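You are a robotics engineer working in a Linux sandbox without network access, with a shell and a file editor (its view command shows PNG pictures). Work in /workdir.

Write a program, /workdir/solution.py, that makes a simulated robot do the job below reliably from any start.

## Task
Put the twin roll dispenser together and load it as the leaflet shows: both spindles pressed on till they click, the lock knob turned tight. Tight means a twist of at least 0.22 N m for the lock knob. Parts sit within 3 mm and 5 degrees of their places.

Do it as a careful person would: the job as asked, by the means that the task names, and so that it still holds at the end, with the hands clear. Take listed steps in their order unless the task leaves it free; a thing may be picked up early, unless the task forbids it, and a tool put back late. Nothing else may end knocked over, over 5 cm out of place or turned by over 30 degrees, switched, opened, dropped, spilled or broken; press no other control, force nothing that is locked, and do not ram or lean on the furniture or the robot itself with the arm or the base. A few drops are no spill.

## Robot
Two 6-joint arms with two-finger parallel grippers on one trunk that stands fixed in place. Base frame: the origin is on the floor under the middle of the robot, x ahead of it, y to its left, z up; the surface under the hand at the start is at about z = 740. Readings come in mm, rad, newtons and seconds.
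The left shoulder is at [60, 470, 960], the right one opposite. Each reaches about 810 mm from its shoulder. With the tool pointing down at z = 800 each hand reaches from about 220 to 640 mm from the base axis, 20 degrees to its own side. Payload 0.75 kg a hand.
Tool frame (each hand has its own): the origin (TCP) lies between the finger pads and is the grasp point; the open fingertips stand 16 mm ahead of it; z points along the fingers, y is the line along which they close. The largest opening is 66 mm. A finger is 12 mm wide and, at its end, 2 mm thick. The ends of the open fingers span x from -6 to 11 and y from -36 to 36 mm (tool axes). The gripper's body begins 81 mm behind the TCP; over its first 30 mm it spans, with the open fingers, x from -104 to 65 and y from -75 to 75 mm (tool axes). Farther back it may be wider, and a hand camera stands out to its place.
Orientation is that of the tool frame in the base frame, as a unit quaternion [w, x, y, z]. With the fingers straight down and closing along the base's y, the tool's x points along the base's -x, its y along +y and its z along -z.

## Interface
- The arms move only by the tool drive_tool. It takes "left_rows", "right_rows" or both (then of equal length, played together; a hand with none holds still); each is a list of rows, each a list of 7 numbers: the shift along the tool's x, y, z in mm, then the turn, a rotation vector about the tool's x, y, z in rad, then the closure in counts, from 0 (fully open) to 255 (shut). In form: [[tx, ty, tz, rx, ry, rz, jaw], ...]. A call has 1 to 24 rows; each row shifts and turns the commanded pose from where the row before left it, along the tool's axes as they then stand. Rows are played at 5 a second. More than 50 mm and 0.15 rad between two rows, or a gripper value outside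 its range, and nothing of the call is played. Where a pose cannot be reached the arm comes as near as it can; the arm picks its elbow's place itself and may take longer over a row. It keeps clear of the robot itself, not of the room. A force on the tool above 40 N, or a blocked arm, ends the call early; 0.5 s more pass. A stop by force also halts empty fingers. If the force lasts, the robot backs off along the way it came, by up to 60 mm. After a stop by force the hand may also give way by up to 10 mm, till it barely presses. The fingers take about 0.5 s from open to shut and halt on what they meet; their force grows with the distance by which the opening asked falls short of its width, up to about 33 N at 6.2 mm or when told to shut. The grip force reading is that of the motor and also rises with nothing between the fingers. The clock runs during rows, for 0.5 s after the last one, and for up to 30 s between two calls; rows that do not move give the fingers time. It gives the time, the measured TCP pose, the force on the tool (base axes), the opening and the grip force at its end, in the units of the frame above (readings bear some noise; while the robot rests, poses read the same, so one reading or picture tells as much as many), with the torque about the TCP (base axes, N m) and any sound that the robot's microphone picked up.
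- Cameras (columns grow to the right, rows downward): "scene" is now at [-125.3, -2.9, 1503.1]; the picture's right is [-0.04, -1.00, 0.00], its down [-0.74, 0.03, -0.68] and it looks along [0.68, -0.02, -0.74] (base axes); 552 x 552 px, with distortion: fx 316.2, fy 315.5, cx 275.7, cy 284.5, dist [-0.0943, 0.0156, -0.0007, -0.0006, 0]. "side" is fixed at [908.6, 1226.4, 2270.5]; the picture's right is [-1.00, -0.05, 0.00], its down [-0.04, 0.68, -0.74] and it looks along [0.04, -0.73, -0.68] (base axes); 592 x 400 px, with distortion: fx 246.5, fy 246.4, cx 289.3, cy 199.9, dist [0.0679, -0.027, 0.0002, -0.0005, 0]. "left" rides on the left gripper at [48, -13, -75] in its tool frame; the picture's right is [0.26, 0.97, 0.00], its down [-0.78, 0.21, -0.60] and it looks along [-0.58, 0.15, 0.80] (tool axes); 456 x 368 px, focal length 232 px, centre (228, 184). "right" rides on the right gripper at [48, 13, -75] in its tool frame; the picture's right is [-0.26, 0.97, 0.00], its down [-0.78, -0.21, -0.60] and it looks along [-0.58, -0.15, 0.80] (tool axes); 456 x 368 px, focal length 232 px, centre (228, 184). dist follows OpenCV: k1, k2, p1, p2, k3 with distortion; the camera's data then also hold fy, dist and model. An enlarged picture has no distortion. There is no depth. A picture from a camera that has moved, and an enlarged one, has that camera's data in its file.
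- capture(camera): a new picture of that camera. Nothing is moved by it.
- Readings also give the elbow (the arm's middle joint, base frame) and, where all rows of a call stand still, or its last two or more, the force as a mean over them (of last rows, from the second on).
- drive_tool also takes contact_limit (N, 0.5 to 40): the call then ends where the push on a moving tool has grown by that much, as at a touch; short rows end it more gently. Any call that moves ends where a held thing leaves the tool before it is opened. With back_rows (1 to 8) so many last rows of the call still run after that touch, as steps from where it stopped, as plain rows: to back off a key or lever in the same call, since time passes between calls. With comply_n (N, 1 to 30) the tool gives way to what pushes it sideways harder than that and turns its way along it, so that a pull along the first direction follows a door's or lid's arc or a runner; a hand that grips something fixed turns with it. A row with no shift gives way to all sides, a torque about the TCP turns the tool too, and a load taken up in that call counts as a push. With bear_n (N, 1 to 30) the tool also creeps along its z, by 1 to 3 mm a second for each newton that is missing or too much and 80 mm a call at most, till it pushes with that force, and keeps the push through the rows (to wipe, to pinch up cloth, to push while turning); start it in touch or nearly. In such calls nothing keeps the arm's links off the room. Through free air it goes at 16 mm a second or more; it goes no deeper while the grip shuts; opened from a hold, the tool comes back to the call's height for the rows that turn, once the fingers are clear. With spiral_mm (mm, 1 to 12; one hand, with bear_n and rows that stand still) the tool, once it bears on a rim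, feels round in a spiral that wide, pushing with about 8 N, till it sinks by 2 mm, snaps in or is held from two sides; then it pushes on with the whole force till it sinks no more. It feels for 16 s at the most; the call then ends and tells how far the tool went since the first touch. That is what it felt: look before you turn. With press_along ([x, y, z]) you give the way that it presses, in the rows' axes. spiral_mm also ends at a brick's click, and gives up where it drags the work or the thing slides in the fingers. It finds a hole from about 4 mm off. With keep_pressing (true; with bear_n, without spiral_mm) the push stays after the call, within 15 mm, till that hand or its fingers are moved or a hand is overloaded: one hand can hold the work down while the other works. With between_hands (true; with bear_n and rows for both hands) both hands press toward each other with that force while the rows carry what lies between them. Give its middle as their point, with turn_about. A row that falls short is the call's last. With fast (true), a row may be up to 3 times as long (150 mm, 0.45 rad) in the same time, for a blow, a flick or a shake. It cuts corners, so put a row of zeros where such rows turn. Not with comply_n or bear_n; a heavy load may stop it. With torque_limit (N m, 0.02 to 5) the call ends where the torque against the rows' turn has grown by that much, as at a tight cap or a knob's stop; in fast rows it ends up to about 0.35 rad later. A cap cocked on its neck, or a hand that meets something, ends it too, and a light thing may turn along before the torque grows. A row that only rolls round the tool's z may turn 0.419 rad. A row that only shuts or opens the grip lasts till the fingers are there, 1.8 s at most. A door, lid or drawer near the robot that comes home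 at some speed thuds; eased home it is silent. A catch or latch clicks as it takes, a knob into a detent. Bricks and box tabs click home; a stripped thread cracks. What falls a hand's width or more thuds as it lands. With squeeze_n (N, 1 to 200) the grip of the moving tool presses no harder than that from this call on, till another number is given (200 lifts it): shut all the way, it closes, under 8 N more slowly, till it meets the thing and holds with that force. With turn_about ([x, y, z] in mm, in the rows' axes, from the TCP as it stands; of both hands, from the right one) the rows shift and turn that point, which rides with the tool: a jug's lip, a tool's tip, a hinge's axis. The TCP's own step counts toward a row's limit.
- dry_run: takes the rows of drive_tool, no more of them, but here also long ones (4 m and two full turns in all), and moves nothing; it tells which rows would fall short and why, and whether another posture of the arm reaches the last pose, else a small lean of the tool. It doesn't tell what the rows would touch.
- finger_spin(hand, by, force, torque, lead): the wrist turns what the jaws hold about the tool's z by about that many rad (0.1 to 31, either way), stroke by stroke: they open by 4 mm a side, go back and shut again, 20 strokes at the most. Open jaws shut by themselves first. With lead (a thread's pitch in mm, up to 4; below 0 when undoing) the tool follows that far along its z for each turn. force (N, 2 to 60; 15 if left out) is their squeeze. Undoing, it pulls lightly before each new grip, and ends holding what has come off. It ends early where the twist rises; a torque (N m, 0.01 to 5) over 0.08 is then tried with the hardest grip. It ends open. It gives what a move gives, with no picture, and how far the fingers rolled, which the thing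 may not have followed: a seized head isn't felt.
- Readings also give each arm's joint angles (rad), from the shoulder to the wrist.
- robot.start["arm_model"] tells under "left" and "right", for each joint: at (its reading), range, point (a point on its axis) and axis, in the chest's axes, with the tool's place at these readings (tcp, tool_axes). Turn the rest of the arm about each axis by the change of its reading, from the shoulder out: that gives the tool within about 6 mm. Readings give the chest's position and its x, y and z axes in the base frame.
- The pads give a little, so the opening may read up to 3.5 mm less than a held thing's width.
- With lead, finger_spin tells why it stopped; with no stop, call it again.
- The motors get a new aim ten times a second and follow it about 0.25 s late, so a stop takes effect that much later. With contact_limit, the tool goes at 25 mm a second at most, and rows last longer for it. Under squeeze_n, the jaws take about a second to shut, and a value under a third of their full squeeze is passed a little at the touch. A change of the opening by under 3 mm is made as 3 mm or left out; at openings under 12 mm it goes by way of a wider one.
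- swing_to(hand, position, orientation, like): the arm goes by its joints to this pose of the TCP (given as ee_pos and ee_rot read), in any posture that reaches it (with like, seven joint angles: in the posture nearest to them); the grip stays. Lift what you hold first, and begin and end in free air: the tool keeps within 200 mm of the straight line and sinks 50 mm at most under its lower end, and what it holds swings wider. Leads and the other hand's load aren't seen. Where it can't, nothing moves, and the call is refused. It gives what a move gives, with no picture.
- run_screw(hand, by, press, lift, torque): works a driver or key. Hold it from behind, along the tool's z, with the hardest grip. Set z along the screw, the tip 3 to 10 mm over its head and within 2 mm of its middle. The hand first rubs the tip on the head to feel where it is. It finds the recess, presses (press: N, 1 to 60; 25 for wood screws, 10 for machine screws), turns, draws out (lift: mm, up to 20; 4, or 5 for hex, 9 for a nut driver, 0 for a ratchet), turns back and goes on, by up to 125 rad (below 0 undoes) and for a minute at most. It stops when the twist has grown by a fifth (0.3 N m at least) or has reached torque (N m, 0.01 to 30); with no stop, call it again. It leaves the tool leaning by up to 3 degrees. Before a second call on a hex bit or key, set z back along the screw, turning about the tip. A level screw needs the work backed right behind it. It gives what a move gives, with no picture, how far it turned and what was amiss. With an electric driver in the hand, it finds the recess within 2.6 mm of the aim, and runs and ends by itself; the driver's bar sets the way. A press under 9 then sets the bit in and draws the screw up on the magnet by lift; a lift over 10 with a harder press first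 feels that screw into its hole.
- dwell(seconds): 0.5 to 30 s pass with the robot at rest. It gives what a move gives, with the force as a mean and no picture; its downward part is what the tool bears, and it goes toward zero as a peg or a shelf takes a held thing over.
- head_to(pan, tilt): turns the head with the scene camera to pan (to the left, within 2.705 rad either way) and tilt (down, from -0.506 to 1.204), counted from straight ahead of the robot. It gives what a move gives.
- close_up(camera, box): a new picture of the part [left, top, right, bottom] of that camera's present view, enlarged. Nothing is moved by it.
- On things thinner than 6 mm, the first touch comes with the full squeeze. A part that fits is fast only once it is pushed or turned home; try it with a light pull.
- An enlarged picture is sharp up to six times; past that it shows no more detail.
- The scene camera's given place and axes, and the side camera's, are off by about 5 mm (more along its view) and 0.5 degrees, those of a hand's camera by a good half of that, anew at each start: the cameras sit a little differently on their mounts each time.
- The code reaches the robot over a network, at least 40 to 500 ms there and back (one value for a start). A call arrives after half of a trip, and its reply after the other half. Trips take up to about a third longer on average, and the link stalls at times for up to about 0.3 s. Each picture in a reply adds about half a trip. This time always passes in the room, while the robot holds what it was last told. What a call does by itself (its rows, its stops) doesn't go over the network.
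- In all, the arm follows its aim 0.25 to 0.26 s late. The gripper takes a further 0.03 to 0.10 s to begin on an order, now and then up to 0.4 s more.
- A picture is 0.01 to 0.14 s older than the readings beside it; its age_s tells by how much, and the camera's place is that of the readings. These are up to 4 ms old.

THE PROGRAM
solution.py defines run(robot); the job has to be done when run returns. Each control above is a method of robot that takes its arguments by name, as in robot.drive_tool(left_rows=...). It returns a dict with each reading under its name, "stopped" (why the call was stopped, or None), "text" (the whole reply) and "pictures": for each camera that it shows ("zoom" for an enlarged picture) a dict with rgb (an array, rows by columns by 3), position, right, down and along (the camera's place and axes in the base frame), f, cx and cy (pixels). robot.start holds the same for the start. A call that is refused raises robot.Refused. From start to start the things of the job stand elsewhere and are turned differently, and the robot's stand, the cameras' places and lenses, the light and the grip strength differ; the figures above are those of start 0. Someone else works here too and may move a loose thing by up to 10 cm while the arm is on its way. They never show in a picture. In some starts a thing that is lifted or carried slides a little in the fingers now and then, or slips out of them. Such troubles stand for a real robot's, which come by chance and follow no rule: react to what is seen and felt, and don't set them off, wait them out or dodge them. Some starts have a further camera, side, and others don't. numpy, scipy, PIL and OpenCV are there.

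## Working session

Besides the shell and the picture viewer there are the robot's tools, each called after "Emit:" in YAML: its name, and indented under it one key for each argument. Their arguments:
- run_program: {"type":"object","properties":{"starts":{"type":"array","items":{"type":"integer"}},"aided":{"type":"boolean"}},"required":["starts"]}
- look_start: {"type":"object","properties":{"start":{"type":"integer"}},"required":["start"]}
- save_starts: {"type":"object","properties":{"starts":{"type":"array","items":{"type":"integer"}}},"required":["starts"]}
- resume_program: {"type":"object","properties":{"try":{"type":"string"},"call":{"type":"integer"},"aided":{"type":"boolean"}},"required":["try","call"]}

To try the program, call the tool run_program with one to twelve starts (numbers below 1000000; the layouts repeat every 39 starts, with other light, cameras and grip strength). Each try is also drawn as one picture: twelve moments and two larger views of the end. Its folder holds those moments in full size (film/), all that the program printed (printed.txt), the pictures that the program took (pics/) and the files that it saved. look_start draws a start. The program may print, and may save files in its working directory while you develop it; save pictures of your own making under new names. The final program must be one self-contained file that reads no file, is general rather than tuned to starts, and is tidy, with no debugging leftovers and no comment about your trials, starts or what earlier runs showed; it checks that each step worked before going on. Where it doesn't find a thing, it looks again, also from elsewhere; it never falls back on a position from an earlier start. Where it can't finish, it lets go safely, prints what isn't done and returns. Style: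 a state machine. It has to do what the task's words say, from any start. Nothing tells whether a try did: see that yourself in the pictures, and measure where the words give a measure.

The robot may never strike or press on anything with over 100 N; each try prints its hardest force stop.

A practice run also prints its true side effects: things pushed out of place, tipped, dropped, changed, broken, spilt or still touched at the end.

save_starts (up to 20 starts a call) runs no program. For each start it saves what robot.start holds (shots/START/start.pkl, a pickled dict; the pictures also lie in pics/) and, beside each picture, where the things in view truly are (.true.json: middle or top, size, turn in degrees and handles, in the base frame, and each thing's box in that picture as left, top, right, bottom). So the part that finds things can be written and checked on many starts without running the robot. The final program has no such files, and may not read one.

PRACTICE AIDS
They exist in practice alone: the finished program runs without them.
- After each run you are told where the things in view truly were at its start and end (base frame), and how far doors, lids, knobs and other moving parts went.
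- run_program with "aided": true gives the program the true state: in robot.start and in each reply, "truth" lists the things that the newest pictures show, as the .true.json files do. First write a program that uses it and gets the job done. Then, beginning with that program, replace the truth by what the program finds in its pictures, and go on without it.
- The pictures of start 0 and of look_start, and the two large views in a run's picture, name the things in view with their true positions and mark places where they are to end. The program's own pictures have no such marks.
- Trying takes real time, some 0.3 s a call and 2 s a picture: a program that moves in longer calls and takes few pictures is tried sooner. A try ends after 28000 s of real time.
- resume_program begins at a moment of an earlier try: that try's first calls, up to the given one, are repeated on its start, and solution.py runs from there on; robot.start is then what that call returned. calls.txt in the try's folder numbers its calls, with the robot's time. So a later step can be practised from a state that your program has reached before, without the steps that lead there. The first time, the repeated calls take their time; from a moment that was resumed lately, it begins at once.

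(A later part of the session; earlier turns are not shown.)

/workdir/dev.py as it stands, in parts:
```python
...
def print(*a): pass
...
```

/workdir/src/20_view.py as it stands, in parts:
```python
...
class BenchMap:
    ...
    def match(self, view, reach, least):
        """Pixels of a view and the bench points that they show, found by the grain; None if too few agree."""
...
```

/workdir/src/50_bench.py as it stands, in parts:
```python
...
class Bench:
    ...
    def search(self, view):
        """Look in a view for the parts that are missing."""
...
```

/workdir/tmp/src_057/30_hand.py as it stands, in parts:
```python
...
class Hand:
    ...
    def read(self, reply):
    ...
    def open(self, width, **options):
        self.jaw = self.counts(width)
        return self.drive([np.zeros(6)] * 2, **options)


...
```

```bash
cd /workdir && cat src/40_shapes.py dev.py snap.py; cat trb.py brief.py
```

```text
# ------------------------------------------------------------------- shapes

class Solid:
    """A convex body, given by its corners."""

    def __init__(self, points):
        hull = ConvexHull(points)
        self.points = hull.points[hull.vertices]
        self.faces = np.unique(hull.equations.round(3), axis=0)
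        self.middle = self.points.mean(0)
        self.radius = length(self.points - self.middle).max()

    def entry(self, eye, rays):
        """How far each unit ray from the eye goes before it enters; inf if it misses or starts inside."""
        entry = np.full(len(rays), np.inf)
        near = length(np.cross(rays, self.middle - eye)) < self.radius
        if near.any() and (self.faces @ np.r_[eye, 1]).max() > 0:
            rate = rays[near] @ self.faces[:, :3].T + 1e-9
            crossing = -(self.faces @ np.r_[eye, 1]) / rate
            enter = np.where(rate < 0, crossing, 0).max(1)
            entry[near] = np.where(enter < np.where(rate > 0, crossing, np.inf).min(1), enter, np.inf)
        return entry


def circle(radius, z, x=0.0, y=0.0, sides=36):
    angle = np.arange(sides) * 2 * np.pi / sides
    return np.c_[x + radius * np.cos(angle), y + radius * np.sin(angle), np.full(sides, z)]


def box(xs, ys, zs):
    return Solid(list(itertools.product(xs, ys, zs)))


def lathe(*profile, x=0.0, sides=36):
    """A round body through the (radius, z) points of a profile."""
    return Solid(np.vstack([circle(radius, z, x, sides=sides) for radius, z in profile]))


def rounded(half_x, half_y, *profile, xs=(-1, 1), ys=(-1, 1)):
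    """A body over some corners of a rectangle, rounded off by the (radius, z) points of a profile."""
    return Solid(np.vstack([circle(radius, z, i * half_x, j * half_y, 16)
                            for i in xs for j in ys for radius, z in profile]))


def rectangle(xs, ys, z):
    return np.array([[xs[i], ys[j], z] for i, j in ((0, 0), (1, 0), (1, 1), (0, 1))], float)


def along_loop(loop, spacing):
    """Points spaced along a closed polygon, and its direction at each."""
    sides = np.roll(loop, -1, 0) - loop
    ends = np.cumsum(length(sides))
    count = int(ends[-1] / spacing) + 4
    places = (np.arange(count) + 0.5) * ends[-1] / count
    side = np.searchsorted(ends, places)
    direction = unit(sides)[side]
    return loop[side] + sides[side] - direction * (ends[side] - places)[:, None], direction


UPRIGHT = np.eye(4)


@dataclass(eq=False)
class Shape:
    """A kind of thing, with its origin in the middle of its underside.

    holes are the mouths of dark openings, counterclockwise as seen from outside;
    period is the turn about z after which it looks the same (0 if it is round);
    rests are the ways in which it can stand or lie on the bench.
    """
    name: str
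    solids: list
    holes: list = field(default_factory=list)
    period: float = 0.0
    mass: float = 0.03
    rests: tuple = (UPRIGHT,)

    def __post_init__(self):
        self.points = np.vstack([solid.points for solid in self.solids])
        self.low, self.high = self.points.min(0), self.points.max(0)
        self.middle = (self.low + self.high) / 2


PEG_X, FLOOR, POST_TOP = 64.0, 4.0, 143.0
SLOT = np.array([46.0, -61.5, FLOOR])
LYING = shift(-52, 0, 18) @ turn(Y, np.pi / 2)
PLATE_RIM = ((5.2, 0), (7, 3), (7, 13.7))
COVER_WALL = ((7, 0), (7, 113), (5, 115))

PLATE = Shape(
    "back plate",
    [rounded(121, 69, *PLATE_RIM[:2], (7, FLOOR)), box((7, 85), (-67, -56), (FLOOR, 17.6)),
     *(rounded(121, 69, *PLATE_RIM, **{axis: (side,)}) for axis in ("xs", "ys") for side in (-1, 1)),
     lathe((6, FLOOR), (6, 114), sides=16), lathe((3.8, 114), (3.8, POST_TOP), sides=16),
     *(lathe((6, FLOOR), (6, 20), x=x, sides=16) for x in (-PEG_X, PEG_X))],
    [rectangle((10, 82), (-63.8, -59.0), 17.6)], period=2 * np.pi, mass=0.27)
SPINDLE = Shape(
    "spindle", [lathe((18.1, 0), (18.1, 95.5), (13, 104))], [circle(7.3, 0)[::-1]], mass=0.08,
    rests=(LYING, UPRIGHT, shift(z=104) @ turn(Y, np.pi)))
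RING = Shape("brake ring", [lathe((28, 0), (28, 9.3), (27, 10))], [circle(18.8, 9.3)], mass=0.02)
ROLL = Shape("roll", [lathe((23, 0), (52, 4), (52, 94.5), (23, 98), sides=48)], [circle(22.6, 98)], mass=0.12)
SHUTTER = Shape("shutter", [box((-35.5, 35.5), (-2, 2), (0, 90))], period=np.pi, rests=(shift(z=8),))
BLOCK = Shape("slotted block", [box((-45, 45), (-25, 25), (0, 28))], period=np.pi)
COVER = Shape(
    "cover",
    [rounded(117, 65, (7, 97), *COVER_WALL[1:]), rounded(117, 65, *COVER_WALL, ys=(1,)),
     *(rounded(117, 65, *COVER_WALL, xs=(side,)) for side in (-1, 1)),
     *(box((side * 82, side * 117), (-72, -69), (0, 97)) for side in (-1, 1)), lathe((21, 115), (21, 131))],
    [circle(4.5, 131)], period=2 * np.pi, mass=0.25)
KNOB = Shape(
    "lock knob",
    [Solid([[17.9 * np.cos(a), 17.9 * np.sin(a), z] for z in (8, 21.4)
            for a in np.add.outer(np.arange(6) * 60, (-7, 7)).ravel() * DEG]), lathe((11, 0), (11, 8))],
    period=np.pi / 3, mass=0.02)

# A finger as it stands when shut, by its x range and thickness at some z; then the gripper's body.
FINGER = Solid([[x, y, z] for z, xs, thickness in ((16, (-2, 10), 2), (-29, (-10, 23), 21), (-81, (-22, 34), 21))
                for x in xs for y in (0, thickness)])
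GRIPPER = (box((-25, 35), (-75, 75), (-110, -81)), box((-35, 35), (-32, 32), (-235, -105)),
           box((-112, -62), (-24, 24), (-150, -95)), box((-62, -35), (-24, 24), (-150, -115)),
           box((42, 68), (-26, 26), (-96, -68)))
ARM_LINK = box((-35, 35), (-35, 35), (-30, 330))


def gripper_bodies(width):
    """Poses in the tool frame and solids of a gripper that is open by this width."""
    fingers = [(np.diag([1, side, 1, 1]) @ shift(y=width / 2), FINGER) for side in (-1, 1)]
    return fingers + [(UPRIGHT, solid) for solid in GRIPPER]


def skin(bodies, spacing):
    """Points spread over the outsides of some bodies."""
    points = []
    for pose, solid in bodies:
        low, high = solid.points.min(0), solid.points.max(0)
        counts = np.ceil((high - low) / spacing).astype(int) + 1
        grid = np.stack(np.meshgrid(*map(np.linspace, low, high, counts)), -1).reshape(-1, 3)
        depth = (grid @ solid.faces[:, :3].T + solid.faces[:, 3]).max(1)
        points.append(carry(pose, np.vstack([solid.points, grid[(depth < 0.5) & (depth > -0.7 * spacing)]])))
    return np.vstack(points)


class Thing:
    """A shape at a pose. With a carrier (a hand or the plate) it rides along with that.

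    companions are bodies, in the thing's own frame, that always go with it and hide parts of it.
    """

    def __init__(self, shape, pose, companions=()):
        self.shape, self.local, self.carrier, self.companions = shape, pose, None, list(companions)
        self.mishaps, self.oriented = 0, shape is not COVER

    @property
    def pose(self):
        return self.local if self.carrier is None else self.carrier.pose @ self.local

    @pose.setter
    def pose(self, pose):
        self.local = pose if self.carrier is None else inverse(self.carrier.pose) @ pose

    def put_on(self, carrier):
        pose, self.carrier = self.pose, carrier
        self.pose = pose

    @property
    def middle(self):
        return carry(self.pose, self.shape.middle[None])[0]

    @property
    def points(self):
        return carry(self.pose, self.shape.points)

    @property
    def bodies(self):
        pose = self.pose
        return [(pose, solid) for solid in self.shape.solids]


def bodies_of(things):
    return [body for thing in things for body in thing.bodies]
# ---- dev only
import pickle as _pk, time as _tm, os as _os, sys as _sys, traceback as _tb, io as _io
np.set_printoptions(precision=2,suppress=True,linewidth=200)
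_T=[]; sys_print=print
def print(*a): pass
def tr(*a):
    s=' '.join(('%.2f'%x if isinstance(x,(float,np.floating)) else str(x)) for x in a); _T.append(s); open('trace.txt','a').write(s+'\n')
class Logged:
    def __init__(s,robot):
        s.r=robot; s.start=robot.start; s.Refused=robot.Refused; s.n=0; s.t=robot.start.get('time',0); s.last=robot.start; s.truth=None
    def __getattr__(s,k):
        f=getattr(s.r,k)
        def g(**a):
            r=f(**a); s.n+=1; s.t=r.get('time',s.t); s.truth=r.get('truth',s.truth)
            if 'time' in r:
                s.last=r; h=a.get('hand') or ('left' if 'left_rows' in a else 'right')
                ex=[l for l in r['text'].split('\n') if not l.startswith(('time','left','right','chest','head','stops so far')) or 'turned' in l or 'rolled' in l]
                open('calls.log','a').write('%d %.1f %s %s %s p%s F%s w%s g%s %s %s\n'%(s.n,s.t,k,h,{x:y for x,y in a.items() if x not in('left_rows','right_rows','position','orientation','like','hand')},r[h+'_ee_pos'],r[h+'_ft_force'],r[h+'_grip_width'],r[h+'_finger_force'],r['stopped'] or '',ex or ''))
                if ex or r['stopped']: tr('   !',s.n,r['stopped'] or '',' | '.join(ex)[:300])
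            return r
        return g
def _consts():
    d={k:v for k,v in globals().items() if isinstance(v,(type,Shape,Solid)) and getattr(v,'__module__',__name__)==__name__}
    return d
def _save(job,R,state):
    ids={id(v):k for k,v in _consts().items()}; ids[id(R)]='robot'
    class P(_pk.Pickler):
        def persistent_id(s,o): return ids.get(id(o))
    import zlib
    b=_io.BytesIO(); P(b).dump((job,R.n,state)); open('snap_%d_%s.pkl'%(R.n,state),'wb').write(zlib.compress(b.getvalue(),1))
def _load(path,R):
    import zlib
    class U(_pk.Unpickler):
        def persistent_load(s,k): return R if k=='robot' else globals()[k]
    return U(_io.BytesIO(zlib.decompress(open(path,'rb').read()))).load()
exec(open('/workdir/viz.py').read())
_state=['']
_look=Job.look
def _l(s,*a,**k):
    v=_look(s,*a,**k); R=s.rig.robot
    for x in v:
        cv2.imwrite('v_%d_%s.jpg'%(R.n,x.camera),overlay(x,s.bench.things,[],2)[...,::-1],[1,88])
        _pk.dump(dict(camera=x.camera,png=cv2.imencode('.png',x.rgb)[1],pose=x.pose,f=x.f,centre=x.centre,tones=dict(s.wood_tones),truth=R.truth,state=_state[0],
            hands={k:(h.q,h.width,h.pose) for k,h in s.rig.hands.items()},things=[(t.shape.name,t.pose,getattr(t.carrier,'side',t.carrier is not None),t is (s.move and s.move.thing)) for t in s.bench.things]),open('look_%03d.pkl'%R.n,'wb'))
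    return v
Job.look=_l
_judge=judge; _quiet=[0]
def judge(thing,views,hiding,*a,**k):
    b=thing.pose; m=thing.middle; r=_judge(thing,views,hiding,*a,**k)
    if 'reaches' not in k and (views[0].size[0]<1000 or length(thing.middle-m)>2 or (r or 0)<.6):
        tr('   fit',thing.shape.name,[v.camera[0] for v in views],r if r is None else round(r,2),thing.middle-m,as_step(thing.pose@inverse(b))[3:]/DEG)
    return r
_bm=Bench.map_the_rest
def _m(s,view):
    _bm(s,view); hiding=[]
    H=s.relief(3).heights-TABLE
    cv2.imwrite('map.jpg',np.vstack([cv2.resize(overlay(view,s.things,hiding,1),None,fx=.6,fy=.6,interpolation=cv2.INTER_AREA)[::-1,::-1,::-1],cv2.resize(np.uint8(np.dstack([s.top*100,s.bare*100,np.clip(H*.8+(H>0)*50,0,255)])),(1020,480),interpolation=cv2.INTER_NEAREST)[::-1,::-1]]))
Bench.map_the_rest=_m
def st(job,tag):
    m=job.move; h=m.hand; r=inverse(job.goal())@m.thing.pose; L=job.rig.robot.last
    tr('   ',tag,'rel',r[:3,3].round(1),(as_step(r)[3:]/DEG).round(1),'F',L.get(h.side+'_mean force',L[h.side+'_ft_force']),'w',h.width,*(['Tz',h.twist] if m.thing.shape is KNOB else []))
def near(job,thing):
    T=[t for t in job.rig.robot.truth or [] if KIND.get(t['name']) is thing.shape]
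    return min(T,key=lambda t:length(np.array(t['centre'])-thing.middle)) if T else None
def tru(job,tag,save=True):
    m=job.move; V=job.look('scene',around(np.vstack([m.thing.points,job.plate.points]),8)); t=near(job,m.thing); p=near(job,job.plate)
    if save: cv2.imwrite('e_%s.jpg'%tag,overlay(V[0],job.bench.things,[],2)[...,::-1])
    if t and p: tr('    true',tag,(np.array(t['centre'])-p['centre'])-(carry(job.goal(),m.thing.shape.middle[None])[0]-job.plate.middle),'tilt',t['tilt'],'yaw',t['yaw'],'plate',p['centre'],p['yaw'],p['tilt'])
_go=Hand.go; _job=[None]
def _g(s,pose,*a,**k):
    r=_go(s,pose,*a,**k); J=_job[0]
    if (len(a)>1 or k.get('push') is not None) and J and J.move and J.move.thing.carrier is s: st(J,'%d p%d to %.0f'%(s.rig.robot.n,a[1] if len(a)>1 else k['push'],(inverse(J.goal())@pose@J.move.thing.local)[2,3]))
    return r
Hand.go=_g
_roll=Hand.roll
def _r(s,a,*b,**k):
    r=_roll(s,a,*b,**k)
    if abs(a)<.1: tr('      twist',s.twist,s.force)
    return r
Hand.roll=_r
def run(robot):
    R=Logged(robot); t0=_tm.time()
    if R.t>0:
        w=open('/workdir/resume.txt').read().split(); job,R.n,name=_load(w[0],R); job.__dict__={'strokes':0,'snug':False,**job.__dict__}; state=getattr(job,w[1] if len(w)>1 else name)
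    else: job=Job(R); state=job.calibrate
    _job[0]=job
    if _os.path.exists('/workdir/hook.py'): exec(open('/workdir/hook.py').read(),globals())
    if globals().get("EXP"): EXP(job); state=None
    try:
        while state:
            _save(job,R,state.__name__); m=job.move; name=_state[0]=state.__name__
            if globals().get('STOP') and STOP(job,name): break
            tr('%d %.0fs %s'%(R.n,R.t,name),*([m.thing.shape.name,m.hand.side,'seat' if m.seat else 'spot %s'%m.goal[:2,3],'cost %.1f pitch %d->%d rise %d'%(m.cost,180-lean(m.thing.pose@m.grip)/DEG,180-lean(job.goal()@m.grip)/DEG,m.rise)] if name=='approach' else []))
            try: state=state()
            except Trouble as e: tr('TROUBLE',e); state=job.after(e)
            if name=='calibrate': tr('    sightings',[sum(x[0]==k for x in job.rig.calibration.sightings) for k in SIDES])
            if name in('grip','align','slot_in','confirm_slot','press','thread','screw','regrip','tighten') and job.move: st(job,name) if name!='grip' else tr('    w',job.move.hand.width)
    except Exception: tr(_tb.format_exc()[-900:])
    tr('end %d calls %.0fs sim %.0fs real'%(R.n,R.t,_tm.time()-t0),'seated',sum(bool(s.part) for s in job.seats))
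    sys_print('\n'.join([l for l in _T[:-1] if l.startswith(('TROUBLE','Trace'))][-4:]+_T[-1:]))
import build,sys,os
_cwd=os.getcwd(); os.chdir('/workdir/tmp')
exec(build.src+open('/workdir/dev.py').read()); os.chdir(_cwd); print=sys_print
def snap(run,n,start='*'):
    import glob
    class R: pass
    return _load(glob.glob('/workdir/runs/%03d_start%s/snap_%s_*.pkl'%(run,start,n))[0],R())[0]

import glob,pickle
SH={s.name:s for s in (PLATE,SPINDLE,RING,ROLL,SHUTTER,BLOCK,COVER,KNOB)}
def looks(run,start='*'): return sorted(glob.glob('/workdir/runs/%03d_start%s/look_*.pkl'%(run,start)))
def look(f):
    d=pickle.load(open(f,'rb')); v=View(d['camera'],dict(rgb=cv2.imdecode(d['png'],1),f=d['f'],cx=d['centre'][0]+.5,cy=d['centre'][1]+.5),d['pose'])
    d['view']=sort_colours(v,d['tones']); d['T']=[Thing(SH[t[0]],t[1]) for t in d['things']]; d['n']=int(f[-7:-4])
    d['moved']=next((T for T,t in zip(d['T'],d['things']) if t[3]),None)
    d['arms']=[(P@p,s) for q,w,P in d['hands'].values() for p,s in gripper_bodies(w)]+[(l,ARM_LINK) for k,(q,w,P) in d['hands'].items() for l in link_poses(k,q)[1:3]]
    v.arms=d['arms']; d['hide']=lambda t:bodies_of(o for o in d['T'] if o is not t)
    return d
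__all__=[k for k in globals() if not k.startswith('__')]
import sys,glob,re
# trb.py RUN [starts]: context of first troubles
for f in sorted(glob.glob('/workdir/runs/%03d_start*/trace.txt'%int(sys.argv[1]))):
    k=f.split('start')[-1].split('/')[0]
    if len(sys.argv)>2 and k not in sys.argv[2:]: continue
    L=[re.sub(r'\s+',' ',l).replace('; the commanded pose is now the measured one','')[:150] for l in open(f)]; seen={}; ap=''; st=''
    for i,l in enumerate(L):
        if re.match(r'\d+ \d+s approach',l): ap=l
        if re.match(r'\d+ \d+s ',l): st=' '.join(l.split()[:3])
        if l.startswith(('TROUBLE','Trace')):
            key=re.sub(r'\d+','',l); seen[key]=seen.get(key,0)+1
            if seen[key]<=2: print(k,'|',ap[:90].replace('approach ',''),'|',st,'|',l[8:].replace('the ',''))
    print(k,L[-1])
import sys,glob,re
# brief.py RUN [start] : one line per move
for f in sorted(glob.glob('/workdir/runs/%03d_start%s/trace.txt'%(int(sys.argv[1]),sys.argv[2] if len(sys.argv)>2 else '*'))):
    print('==',f.split('/')[-2]); line=''; st=''; last=''
    for l in open(f):
        l=l.rstrip(); m=re.match(r'(\d+) (\d+)s (\w+)(.*)',l)
        if m:
            st=m[3]
            if st=='approach':
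                print(line); line='%s %s'%(m[1],re.sub(r'\s+',' ',m[4]).replace('brake ','').replace('back ','').replace('lock ','').replace(' cost','').replace(' pitch','').replace(' rise 0','').replace('left','L').replace('right','R').replace('spot ','').replace(' seat',''))+':'
            elif st in('orient','search','revisit','give_up','tighten','screw','thread'): line+=' '+{'screw':'s'}.get(st,st)
            elif st=='align' and last=='align': line+=' +'
            last=st
        elif l.startswith(('TROUBLE','Trace','end')): line+=' <<'+l[:70]+'>>'
        elif l.startswith('   !') and 'snap' not in l and not re.match(r'   ! \d+  stops so far[^|]*$',l): line+=' !'+l[4:60]
        elif 0 and l.startswith('   fit') and st=='check' and 'plate' not in l and ('cover' not in l or 'cover' in line):
            g=re.search(r"\] (\S+) \[(.*?)\] \[(.*?)\]",l); line+=' chk %s z%.1f t%.1f'%(g[1],float(g[2].split()[2]),max(abs(float(x)) for x in g[3].split()[:2]))
        elif 0 and l.startswith('   fit') and st=='align' and not ('plate' in l and 'plate' not in line[:12]) and not ('cover' in l and 'knob' in line):
            g=re.search(r"\] (\S+) \[(.*?)\] \[(.*?)\]",l); d=sum(float(x)**2 for x in g[2].split())**.5; a=sum(float(x)**2 for x in g[3].split())**.5
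            line+=' (%s %.0fmm %.0f°)'%(g[1],d,a)
        elif re.match(r'\s+\d+ p\d+ to',l) and st in('enter','close','slot_in'): line+='.'
    print(line)
```

```bash
cd /workdir && for s in 138 142 146; do echo == $s; grep -n -m1 -B14 "does not sit" runs/059_start$s/trace.txt | cut -c1-170; done; echo; echo == 147; head -12 runs/059_start147/trace.txt | cut -c1-200; ls runs/059_start147 | head -20; cat src/25_calib.py
```

```text
== 138
291-403 858s check
292-   fit back plate ['s'] 0.70 [ 2.7  -0.05  0.  ] [0.   0.   0.03]
293-   fit roll ['s'] 0.77 [-0.86  0.52 -6.13] [ 0.14 -0.14  0.  ]
294-   fit roll ['s'] 0.77 [ -0.75   0.54 -15.24] [ 0.18 -0.14  0.  ]
295-   fit roll ['s'] 0.23 [-0.23  0.86 -3.  ] [-0.08 -0.05 -0.  ]
296-   fit roll ['s'] 0.20 [ 0.05  0.99 -0.56] [-0.27  0.13  0.  ]
297-   fit roll ['s'] 0.21 [-0.15  0.86  1.85] [-0.22 -0.05  0.  ]
298-   fit roll ['s'] 0.21 [-0.42  0.76 -6.51] [-0.15 -0.18 -0.  ]
299-   fit roll ['s'] 0.19 [-0.21  0.44 -4.14] [-0.24 -0.07  0.  ]
300-   fit roll ['s'] 0.15 [-0.09  0.97  1.55] [-0.4  -0.03  0.  ]
301-   fit roll ['s'] 0.16 [ 0.26 -0.09  4.97] [ 0.02  0.26 -0.  ]
302-   fit roll ['s'] 0.16 [-0.16  0.08 -2.43] [-0.03 -0.09 -0.  ]
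303-   fit roll ['s'] 0.13 [-0.21  0.18 -3.02] [-0.09 -0.08 -0.  ]
304-   fit roll ['s'] 0.09 [-0.02  0.17 -3.8 ] [-0.04  0.01  0.  ]
305:TROUBLE the roll does not sit in its place
== 142
387-498 946s check
388-   fit back plate ['s'] 0.71 [ 2.07 -0.17  0.  ] [ 0.    0.   -0.07]
389-   fit roll ['s'] 0.84 [-0.98  0.69 -5.12] [-0.15 -0.26  0.  ]
390-   fit roll ['s'] 0.84 [ -1.07   0.66 -13.98] [-0.12 -0.26  0.  ]
391-   fit roll ['s'] 0.24 [-0.72  1.12 -6.54] [-0.32 -0.39  0.  ]
392-   fit roll ['s'] 0.19 [-0.39  1.42 -1.13] [-0.65 -0.2  -0.  ]
393-   fit roll ['s'] 0.18 [-0.15  0.63  3.1 ] [-0.4  -0.05 -0.  ]
394-   fit roll ['s'] 0.18 [-0.26  0.26 -3.71] [-0.04 -0.22  0.  ]
395-   fit roll ['s'] 0.17 [-0.15  0.3  -8.03] [-0.13 -0.06 -0.  ]
396-   fit roll ['s'] 0.15 [-0.02  0.24 -5.68] [-0.07 -0.03 -0.  ]
397-   fit roll ['s'] 0.14 [ 0.15 -0.21  3.04] [ 0.19  0.11 -0.  ]
398-   fit roll ['s'] 0.14 [ 0.17 -0.25  1.16] [ 0.15  0.12 -0.  ]
399-   fit roll ['s'] 0.13 [-0.36 -0.39 -5.59] [ 0.21 -0.3   0.  ]
400-   fit roll ['s'] 0.11 [-0.04 -0.42 -7.48] [ 0.23 -0.02 -0.  ]
401:TROUBLE the roll does not sit in its place
== 146
298-396 719s check
299-   fit back plate ['s'] 0.74 [2.33 0.36 0.  ] [0.   0.   0.01]
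300-   fit roll ['s'] 0.79 [-0.72 -0.9  -6.35] [ 0.78 -0.18  0.  ]
301-   fit roll ['s'] 0.79 [ -0.58  -0.85 -15.49] [ 0.83 -0.2   0.  ]
302-   fit roll ['s'] 0.24 [-0.13 -0.27 -4.28] [ 0.31 -0.05  0.  ]
303-   fit roll ['s'] 0.21 [-0.05 -0.33 -2.41] [ 0.38 -0.04  0.  ]
304-   fit roll ['s'] 0.19 [-0.03 -0.27 -0.83] [ 0.3  -0.06  0.  ]
305-   fit roll ['s'] 0.19 [-0.17 -0.37 -5.66] [ 0.37 -0.13  0.  ]
306-   fit roll ['s'] 0.15 [-0.1  -0.29 -4.34] [ 0.34 -0.03  0.  ]
307-   fit roll ['s'] 0.15 [-0.09  0.12 -3.49] [-0.07 -0.08 -0.  ]
308-   fit roll ['s'] 0.12 [ 0.06 -0.01  1.38] [ 0.01  0.06 -0.  ]
309-   fit roll ['s'] 0.13 [0.01 0.05 2.37] [-0.06 -0.06 -0.  ]
310-   fit roll ['s'] 0.12 [-0.15 -0.07 -4.76] [ 0.05 -0.08  0.  ]
311-   fit roll ['s'] 0.10 [-0.17  0.03 -8.72] [-0.03 -0.12 -0.  ]
312:TROUBLE the roll does not sit in its place

== 147
0 0s calibrate
TROUBLE a hand camera does not recognise the bench
    sightings [10, 0]
54 67s recover
54 67s calibrate
TROUBLE a hand camera does not recognise the bench
    sightings [10, 0]
88 101s recover
88 101s calibrate
TROUBLE a hand camera does not recognise the bench
    sightings [10, 0]
122 134s recover
calls.log
calls.txt
film
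film.png
pics
printed.txt
snap_0_calibrate.pkl
snap_1006_calibrate.pkl
snap_1006_recover.pkl
snap_1040_give_up.pkl
snap_122_calibrate.pkl
snap_122_recover.pkl
snap_156_calibrate.pkl
snap_156_recover.pkl
snap_190_calibrate.pkl
snap_190_recover.pkl
snap_224_calibrate.pkl
snap_224_recover.pkl
snap_258_calibrate.pkl
snap_258_recover.pkl


# -------------------------------------------------------------- calibration

class Calibration:
    """How far the cameras and the arms truly are from where they are read.

    The scene camera has a pose error. Each arm has a mount error, an offset in
    each joint and a pose error of its camera. All of them are fitted to the
    bench grain as the hand cameras see it from several postures.
    """

    SCENE_SPREAD = np.array([4, 4, 6, 0.008, 0.008, 0.008])
    ARM_SPREAD = np.array([4, 4, 4, 0.008, 0.008, 1e-4,
                           0.02, 0.015, 0.015, 0.04, 0.04, 0.04,
                           2.5, 2.5, 2.5, 0.004, 0.004, 0.004])

    def __init__(self):
        self.sightings = []
        self.adopt(np.zeros(42))

    def adopt(self, values):
        self.values = values
        self.scene = nudge(values[:6] * self.SCENE_SPREAD)
        self.mount, self.offsets, self.camera = {}, {}, {}
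        for side, part in zip(SIDES, values[6:].reshape(2, -1) * self.ARM_SPREAD):
            place = shift(*shoulder(side))
            self.mount[side] = place @ nudge(part[:6]) @ inverse(place)
            self.offsets[side] = part[6:12]
            self.camera[side] = nudge(part[12:])

    def tool(self, side, q):
        """True tool pose(s) at read joint angles."""
        return self.mount[side] @ tool_pose(side, q + self.offsets[side])

    def joints(self, side, pose):
        """Joint readings at which the tool truly has this pose."""
        return joints_for(side, inverse(self.mount[side]) @ pose) - self.offsets[side]

    def camera_pose(self, camera, given, q=None):
        """True pose of a camera whose pose is given as read."""
        if camera == "scene":
            return given @ self.scene
        return self.tool(camera, q) @ inverse(tool_pose(camera, q)) @ given @ self.camera[camera]

    def add(self, view, given, q, matches, scene_pose):
        """Note the grain matches of a hand view against a map drawn from scene_pose."""
        pixels, points = (m[::len(m) // 50 + 1] for m in matches)
        self.sightings.append((view.camera, q, inverse(tool_pose(view.camera, q)) @ given,
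                               (pixels - view.centre) / view.f, carry(inverse(scene_pose), points)))

    def knows(self, side):
        return sum(sighting[0] == side for sighting in self.sightings) >= 6

    def solve(self, scene_given):
        """Fit all errors to the sightings."""
        def misses(values):
            self.adopt(values)
            scene = self.camera_pose("scene", scene_given)
            out = [values]
            for side, q, on_tool, flat, rays in self.sightings:
                points = hit_level(scene[:3, 3], rays @ scene[:3, :3].T, TABLE)
                local = carry(inverse(self.tool(side, q) @ on_tool @ self.camera[side]), points)
                out.append(((local[:, :2] / local[:, 2:] - flat) * 500).ravel())
            return np.concatenate(out)

        fit = least_squares(misses, self.values, max_nfev=5)
        self.adopt(least_squares(misses, fit.x, loss="soft_l1", f_scale=2.0, max_nfev=4).x)
```

```bash
cd /workdir && cat src/20_view.py; diff <(sed -n '/def check/,/def search/p' tmp/src_057/70_job.py) <(sed -n '/def check/,/def search/p' src/70_job.py)
```

```text
# -------------------------------------------------------------------- views

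def picture_pose(picture):
    """The camera's pose as the robot gives it: x right, y down, z along the view."""
    u, _, v = np.linalg.svd(np.array([picture["right"], picture["down"], picture["along"]]).T)
    return make_pose(u @ v, picture["position"])


class View:
    """An undistorted picture together with its camera's pose and the bodies of the arms as they then stood."""

    def __init__(self, camera, picture, pose):
        self.camera, self.pose = camera, pose
        self.rgb = np.ascontiguousarray(picture["rgb"][..., :3])
        self.f = picture["f"]
        self.centre = np.array([picture["cx"], picture["cy"]]) - 0.5
        self.size = np.array(self.rgb.shape[1::-1])
        self.colours, self.arms = None, []

    @property
    def eye(self):
        return self.pose[:3, 3]

    def local(self, points):
        return (points - self.eye) @ self.pose[:3, :3]

    def project(self, points):
        local = self.local(points)
        return self.f * local[..., :2] / np.maximum(local[..., 2:], 1e-3) + self.centre

    def shows(self, pixels, border=0):
        return ((pixels >= border) & (pixels <= self.size - 1 - border)).all(-1)

    def rays(self, pixels):
        flat = (pixels - self.centre) / self.f
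        return np.concatenate([flat, np.ones_like(flat[..., :1])], -1) @ self.pose[:3, :3].T

    def adjust(self, pixels, points):
        """Move the camera until some points show at some pixels."""
        start = self.pose

        def misses(step):
            self.pose = start @ nudge(step)
            return (self.project(points) - pixels).ravel()

        misses(least_squares(misses, np.zeros(6), loss="soft_l1", f_scale=0.3,
                             x_scale=[1, 1, 1, 0.005, 0.005, 0.005]).x)


def hit_level(eye, rays, height):
    return eye + rays * (height - eye[2]) / rays[..., 2:]


def looks_wooden(rgb):
    return cv2.inRange(cv2.cvtColor(rgb, cv2.COLOR_RGB2HSV), (9, 45, 35), (28, 185, 255)) > 0


class BenchMap:
    """The bench top seen from above at 1 mm a pixel; rows run along x, columns along y."""

    ORIGIN = np.array([150.0, -850.0])
    SHAPE = (800, 1700)
    PATCH = 18

    def __init__(self, views):
        self.rgb = np.zeros(self.SHAPE + (3,), np.uint8)
        self.seen = np.zeros(self.SHAPE, bool)
        grain, wood = np.zeros(self.SHAPE, np.float32), np.zeros(self.SHAPE, bool)
        for view in views:
            rgb, seen = self.flatten(view)
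            new = seen & ~self.seen
            view_grain, view_wood = self.grain_of(rgb, seen)
            self.rgb[new], grain[new], wood[new] = rgb[new], view_grain[new], view_wood[new]
            self.seen |= seen
        self.grain, self.wood = grain, wood
        eye = views[0].eye
        cx, cy = (eye[:2] - self.ORIGIN)[::-1] + 0.5
        self.view = View("scene", {"rgb": self.rgb, "f": eye[2] - TABLE, "cx": cx, "cy": cy},
                         make_pose([[0, 1, 0], [1, 0, 0], [0, 0, -1]], eye))

    @classmethod
    def flatten(cls, view):
        """A view thrown onto the bench top, and where it reaches."""
        lens = np.array([[view.f, 0, view.centre[0]], [0, view.f, view.centre[1]], [0, 0, 1]])
        corner = np.r_[cls.ORIGIN, TABLE] - view.eye
        warp = lens @ view.pose[:3, :3].T @ np.c_[[0, 1, 0], [1, 0, 0], corner]
        size, flags = cls.SHAPE[::-1], cv2.WARP_INVERSE_MAP
        rgb = cv2.warpPerspective(view.rgb, warp, size, flags=flags | cv2.INTER_LINEAR)
        inner = np.pad(np.ones(view.size[::-1] - 6, np.uint8), 3)
        seen = cv2.warpPerspective(inner, warp, size, flags=flags | cv2.INTER_NEAREST) > 0
        rows, columns = np.ogrid[:cls.SHAPE[0], :cls.SHAPE[1]]
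        return rgb, seen & (warp[2, 0] * columns + warp[2, 1] * rows + warp[2, 2] > 0)

    @staticmethod
    def grain_of(rgb, seen):
        """Fine brightness pattern of the bare wood, and where bare wood shows."""
        wood = (looks_wooden(cv2.blur(rgb, (3, 3))) & seen).astype(np.uint8)
        square = np.ones((5, 5), np.uint8)
        wood = cv2.erode(cv2.morphologyEx(wood, cv2.MORPH_CLOSE, square), square)
        weight = wood.astype(np.float32)
        level = np.log(rgb.sum(2, dtype=np.float32) + 10) * weight
        fine, coarse = (cv2.GaussianBlur(level, (0, 0), s) / (cv2.GaussianBlur(weight, (0, 0), s) + 1e-6)
                        for s in (1.0, 4.0))
        return (fine - coarse) * weight, wood > 0

    def match(self, view, reach, least):
        """Pixels of a view and the bench points that they show, found by the grain; None if too few agree."""
        grain, wood = self.grain_of(*self.flatten(view))
        half, edge = self.PATCH, self.PATCH + reach
        whole = cv2.blur(wood.astype(np.float32), (2 * half + 1,) * 2) > 0.95
        spots = np.argwhere(whole[edge:-edge:12, edge:-edge:12]) * 12 + edge
        ground = np.c_[spots + self.ORIGIN, np.full(len(spots), TABLE)]
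        spots = spots[length(ground - view.eye) < 2.0 * (view.eye[2] - TABLE)]
        shown, found = [], []
        for row, column in spots[::len(spots) // 160 + 1]:
            score = cv2.matchTemplate(
                self.grain[row - edge:row + edge + 1, column - edge:column + edge + 1],
                grain[row - half:row + half + 1, column - half:column + half + 1], cv2.TM_CCOEFF_NORMED)
            i, j = np.unravel_index(score.argmax(), score.shape)
            if score[i, j] > 0.55 and 0 < min(i, j) and max(i, j) < 2 * reach:
                offset = [i + peak_offset(*score[i - 1:i + 2, j]), j + peak_offset(*score[i, j - 1:j + 2])]
                shown.append([row, column])
                found.append(np.add([row, column], offset) - reach)
        if len(shown) < least:
            return None
        shown, found = np.array(shown, float), np.array(found)
        _, agree = cv2.findHomography(shown, found, cv2.RANSAC, 1.0 + reach / 30)
        if agree is None or agree.sum() < least:
            return None
        shown, found = (np.c_[p + self.ORIGIN, np.full(len(p), TABLE)][agree.ravel() > 0]
                        for p in (shown, found))
        return view.project(shown), found

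    def locate(self, view):
        """Correct a view's pose by the grain, from coarse to fine; gives the matches, or None."""
        given, pivot = view.pose, shift(*view.eye)
        for yaw in (0, 7, -7, 14, -14):
            view.pose = pivot @ turn(Z, yaw * DEG) @ inverse(pivot) @ given
            for reach, least in ((90, 20), (20, 35), (5, 40), (3, 40)):
                matches = self.match(view, reach, least)
                if matches is None:
                    break
                view.adjust(*matches)
            else:
                return matches
        return None


def peak_offset(before, top, after):
    """Where a parabola through three samples peaks, from the middle one."""
    return 0.5 * (before - after) / np.minimum(before - 2 * top + after, -1e-9)
12,14c12,17
<             self.bench.track(self.plate, views, self.arms())
<         seen = self.bench.find_over(part, views, self.arms(), seat.mouth + 12)
<         if seen and seen.middle[2] < part.middle[2] + 5:
---
>             self.bench.track(self.plate, views)
>         if seat.shape is SHUTTER:
>             views += next(self.side_views(part, heading(self.plate.pose) + np.pi / 2), [])
>         seen = self.bench.find_over(part, views, seat.mouth + 12)
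>         self.park(self.move.hand)
>         if seen and length(seen.middle - part.middle) < 5 and lean(seen.pose) < 6 * DEG:
17a21
>         self.bench.dropped.add(part.shape)
```

```bash
cd /workdir && for r in 057 059; do echo == $r; for d in runs/${r}_start*; do python3 - $d <<'E'
import sys,re
L=open(sys.argv[1]+'/trace.txt').read().split('\n'); out=[]
for i,l in enumerate(L):
    if re.match(r'\d+ \d+s check',l) and i+2<len(L) and 'fit back plate' in L[i+1]:
        g=re.search(r"\] (\S+) \[(.*?)\]",L[i+1]); k=L[i+2].split()[1]
        out.append('%s %s(%s)'%(k,g[1],','.join('%.1f'%float(x) for x in g[2].split()[:2])))
print(sys.argv[1][-4:],' '.join(out[:6]))
E
done; done; ls runs/059_start147/pics | head -60 | tr '\n' ' '
```

```text
== 057
rt41 brake 0.92(0.0,-0.0) brake 0.91(0.0,-0.0) roll 0.88(-0.0,-0.0) roll 0.85(-0.1,-0.0) shutter 0.84(-0.2,0.1)
rt42 brake 0.81(-0.1,-0.1) brake 0.80(-0.1,-0.1) roll 0.77(-0.1,-0.0) roll 0.77(-0.1,-0.1) shutter 0.77(-0.1,-0.0)
rt45 brake 0.92(-0.1,0.0) brake 0.92(-0.1,-0.0) roll 0.91(-0.1,0.0) roll 0.88(-0.1,-0.1) shutter 0.87(-0.2,-0.0)
rt48 brake 0.80(-0.1,-0.1) brake 0.80(0.0,-0.1) roll 0.79(-0.0,-0.1) roll 0.93(-0.3,0.0) shutter 0.93(-0.3,0.0)
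rt50 brake 0.89(0.1,0.0) brake 0.89(0.1,0.0) roll 0.89(0.1,-0.0) roll 0.86(0.1,0.1) shutter 0.83(-0.1,-0.0)
rt54 
rt55 brake 0.92(-0.2,0.1) brake 0.91(-0.2,0.1) roll 0.90(-0.1,0.1) roll 0.86(-0.1,0.1) shutter 0.88(-0.3,0.0)
rt61 brake 0.92(0.1,0.1) brake 0.92(0.1,0.1) roll 0.91(0.1,0.0) roll 0.88(-0.0,0.1) shutter 0.85(-0.1,0.0)
rt62 brake 0.84(-0.0,-0.1) brake 0.83(-0.1,-0.1) roll 0.82(-0.1,-0.1) roll 0.81(-0.1,-0.1) shutter 0.83(-0.2,0.1)
rt63 brake 0.88(-0.0,0.1) brake 0.88(-0.0,0.1) roll 0.85(0.2,0.1) roll 0.88(2.0,0.2) shutter 0.88(-0.3,0.0)
rt72 brake 0.93(-0.1,0.0) brake 0.92(-0.1,0.0) roll 0.90(-0.1,-0.0) roll 0.90(-0.2,-0.0) shutter 0.87(-0.0,0.1)
rt77 brake 0.81(-0.1,-0.1) brake 0.82(-0.2,-0.0) roll 0.78(-0.2,-0.0) roll 0.82(-0.1,0.1) shutter 0.89(-0.1,0.1)
== 059
t125 brake 0.89(-0.1,0.1) brake 0.90(-0.1,0.0) roll 0.89(-0.1,0.0) roll 0.87(1.3,0.1)
t129 brake 0.88(-0.0,0.0) brake 0.88(-0.1,-0.1) roll 0.88(-0.1,-0.0) roll 0.89(2.1,0.1)
t134 brake 0.89(-0.0,0.1) brake 0.88(-0.1,0.1) roll 0.86(-0.1,0.0) roll 0.85(-0.1,0.0)
t137 brake 0.84(-0.1,-0.1) brake 0.84(-0.1,-0.0) roll 0.76(1.2,2.3) roll 0.90(-0.0,0.1)
t138 brake 0.86(-0.1,-0.1) brake 0.85(-0.1,-0.1) roll 0.82(-0.1,-0.1) roll 0.70(2.7,-0.1)
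t142 brake 0.65(2.2,-0.0) brake 0.63(2.3,0.0) roll 0.66(2.0,0.0) roll 0.71(2.1,-0.2)
t143 brake 0.73(2.3,0.1) brake 0.72(2.4,0.1) roll 0.74(2.4,0.1) roll 0.87(-0.1,-0.0)
t144 brake 0.90(-0.1,0.0) brake 0.89(-0.1,-0.0) roll 0.89(-0.0,0.1) roll 0.72(2.4,-0.3)
t145 brake 0.90(-0.1,-0.0) brake 0.91(-0.1,0.0) roll 0.89(-0.1,0.0) roll 0.67(1.9,0.1)
t146 brake 0.94(-0.1,-0.0) brake 0.94(-0.2,0.0) roll 0.92(-0.2,-0.1) roll 0.74(2.3,0.4)
t147 
t148 brake 0.90(-0.1,0.1) brake 0.90(-0.0,0.1) roll 0.87(-0.3,-0.0) roll 0.81(1.7,-0.1)
000_left.json 000_left.png 000_right.json 000_right.png 000_scene.json 000_scene.png 000_side.json 000_side.png 004_zoom.json 004_zoom.png 005_zoom.json 005_zoom.png 006_zoom.json 006_zoom.png 007_zoom.json 007_zoom.png 008_zoom.json 008_zoom.png 009_zoom.json 009_zoom.png 010_zoom.json 010_zoom.png 011_zoom.json 011_zoom.png 012_zoom.json 012_zoom.png 013_zoom.json 013_zoom.png 015_left.json 015_left.png 018_left.json 018_left.png 020_left.json 020_left.png 023_left.json 023_left.png 025_left.json 025_left.png 028_left.json 028_left.png 030_left.json 030_left.png 033_left.json 033_left.png 035_left.json 035_left.png 037_left.json 037_left.png 041_right.json 041_right.png 043_right.json 043_right.png 046_right.json 046_right.png 048_right.json 048_right.png 051_right.json 051_right.png 053_right.json 053_right.png 
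```

```bash
cd /workdir && python3 - <<'E'
import cv2,numpy as np
d='runs/059_start147/pics/'
ims=[cv2.imread(d+f) for f in ('015_left.png','020_left.png','041_right.png','046_right.png','051_right.png','006_zoom.png')]
for i in ims:
    h=cv2.cvtColor(i,cv2.COLOR_BGR2HSV).reshape(-1,3); print(i.shape,np.percentile(h,(25,50,75),axis=0).T.tolist())
ims=[cv2.resize(i,(380,306)) for i in ims]
cv2.imwrite('tmp/a.png',np.vstack([np.hstack(ims[:3]),np.hstack(ims[3:])]))
E
```

```text
(368, 456, 3) [[7.0, 16.0, 18.0], [29.0, 60.0, 75.0], [62.0, 152.0, 166.0]]
(368, 456, 3) [[15.0, 18.0, 108.0], [22.0, 47.0, 82.0], [32.0, 116.0, 150.0]]
(368, 456, 3) [[47.0, 100.0, 106.0], [28.0, 65.0, 108.0], [53.0, 126.0, 156.0]]
(368, 456, 3) [[77.0, 104.0, 106.0], [35.0, 64.0, 93.0], [46.0, 131.0, 155.0]]
(368, 456, 3) [[48.0, 101.0, 105.0], [28.0, 50.0, 92.0], [58.0, 130.0, 159.0]]
(552, 552, 3) [[15.0, 16.0, 24.0], [53.0, 74.0, 91.0], [100.0, 144.0, 163.0]]
```

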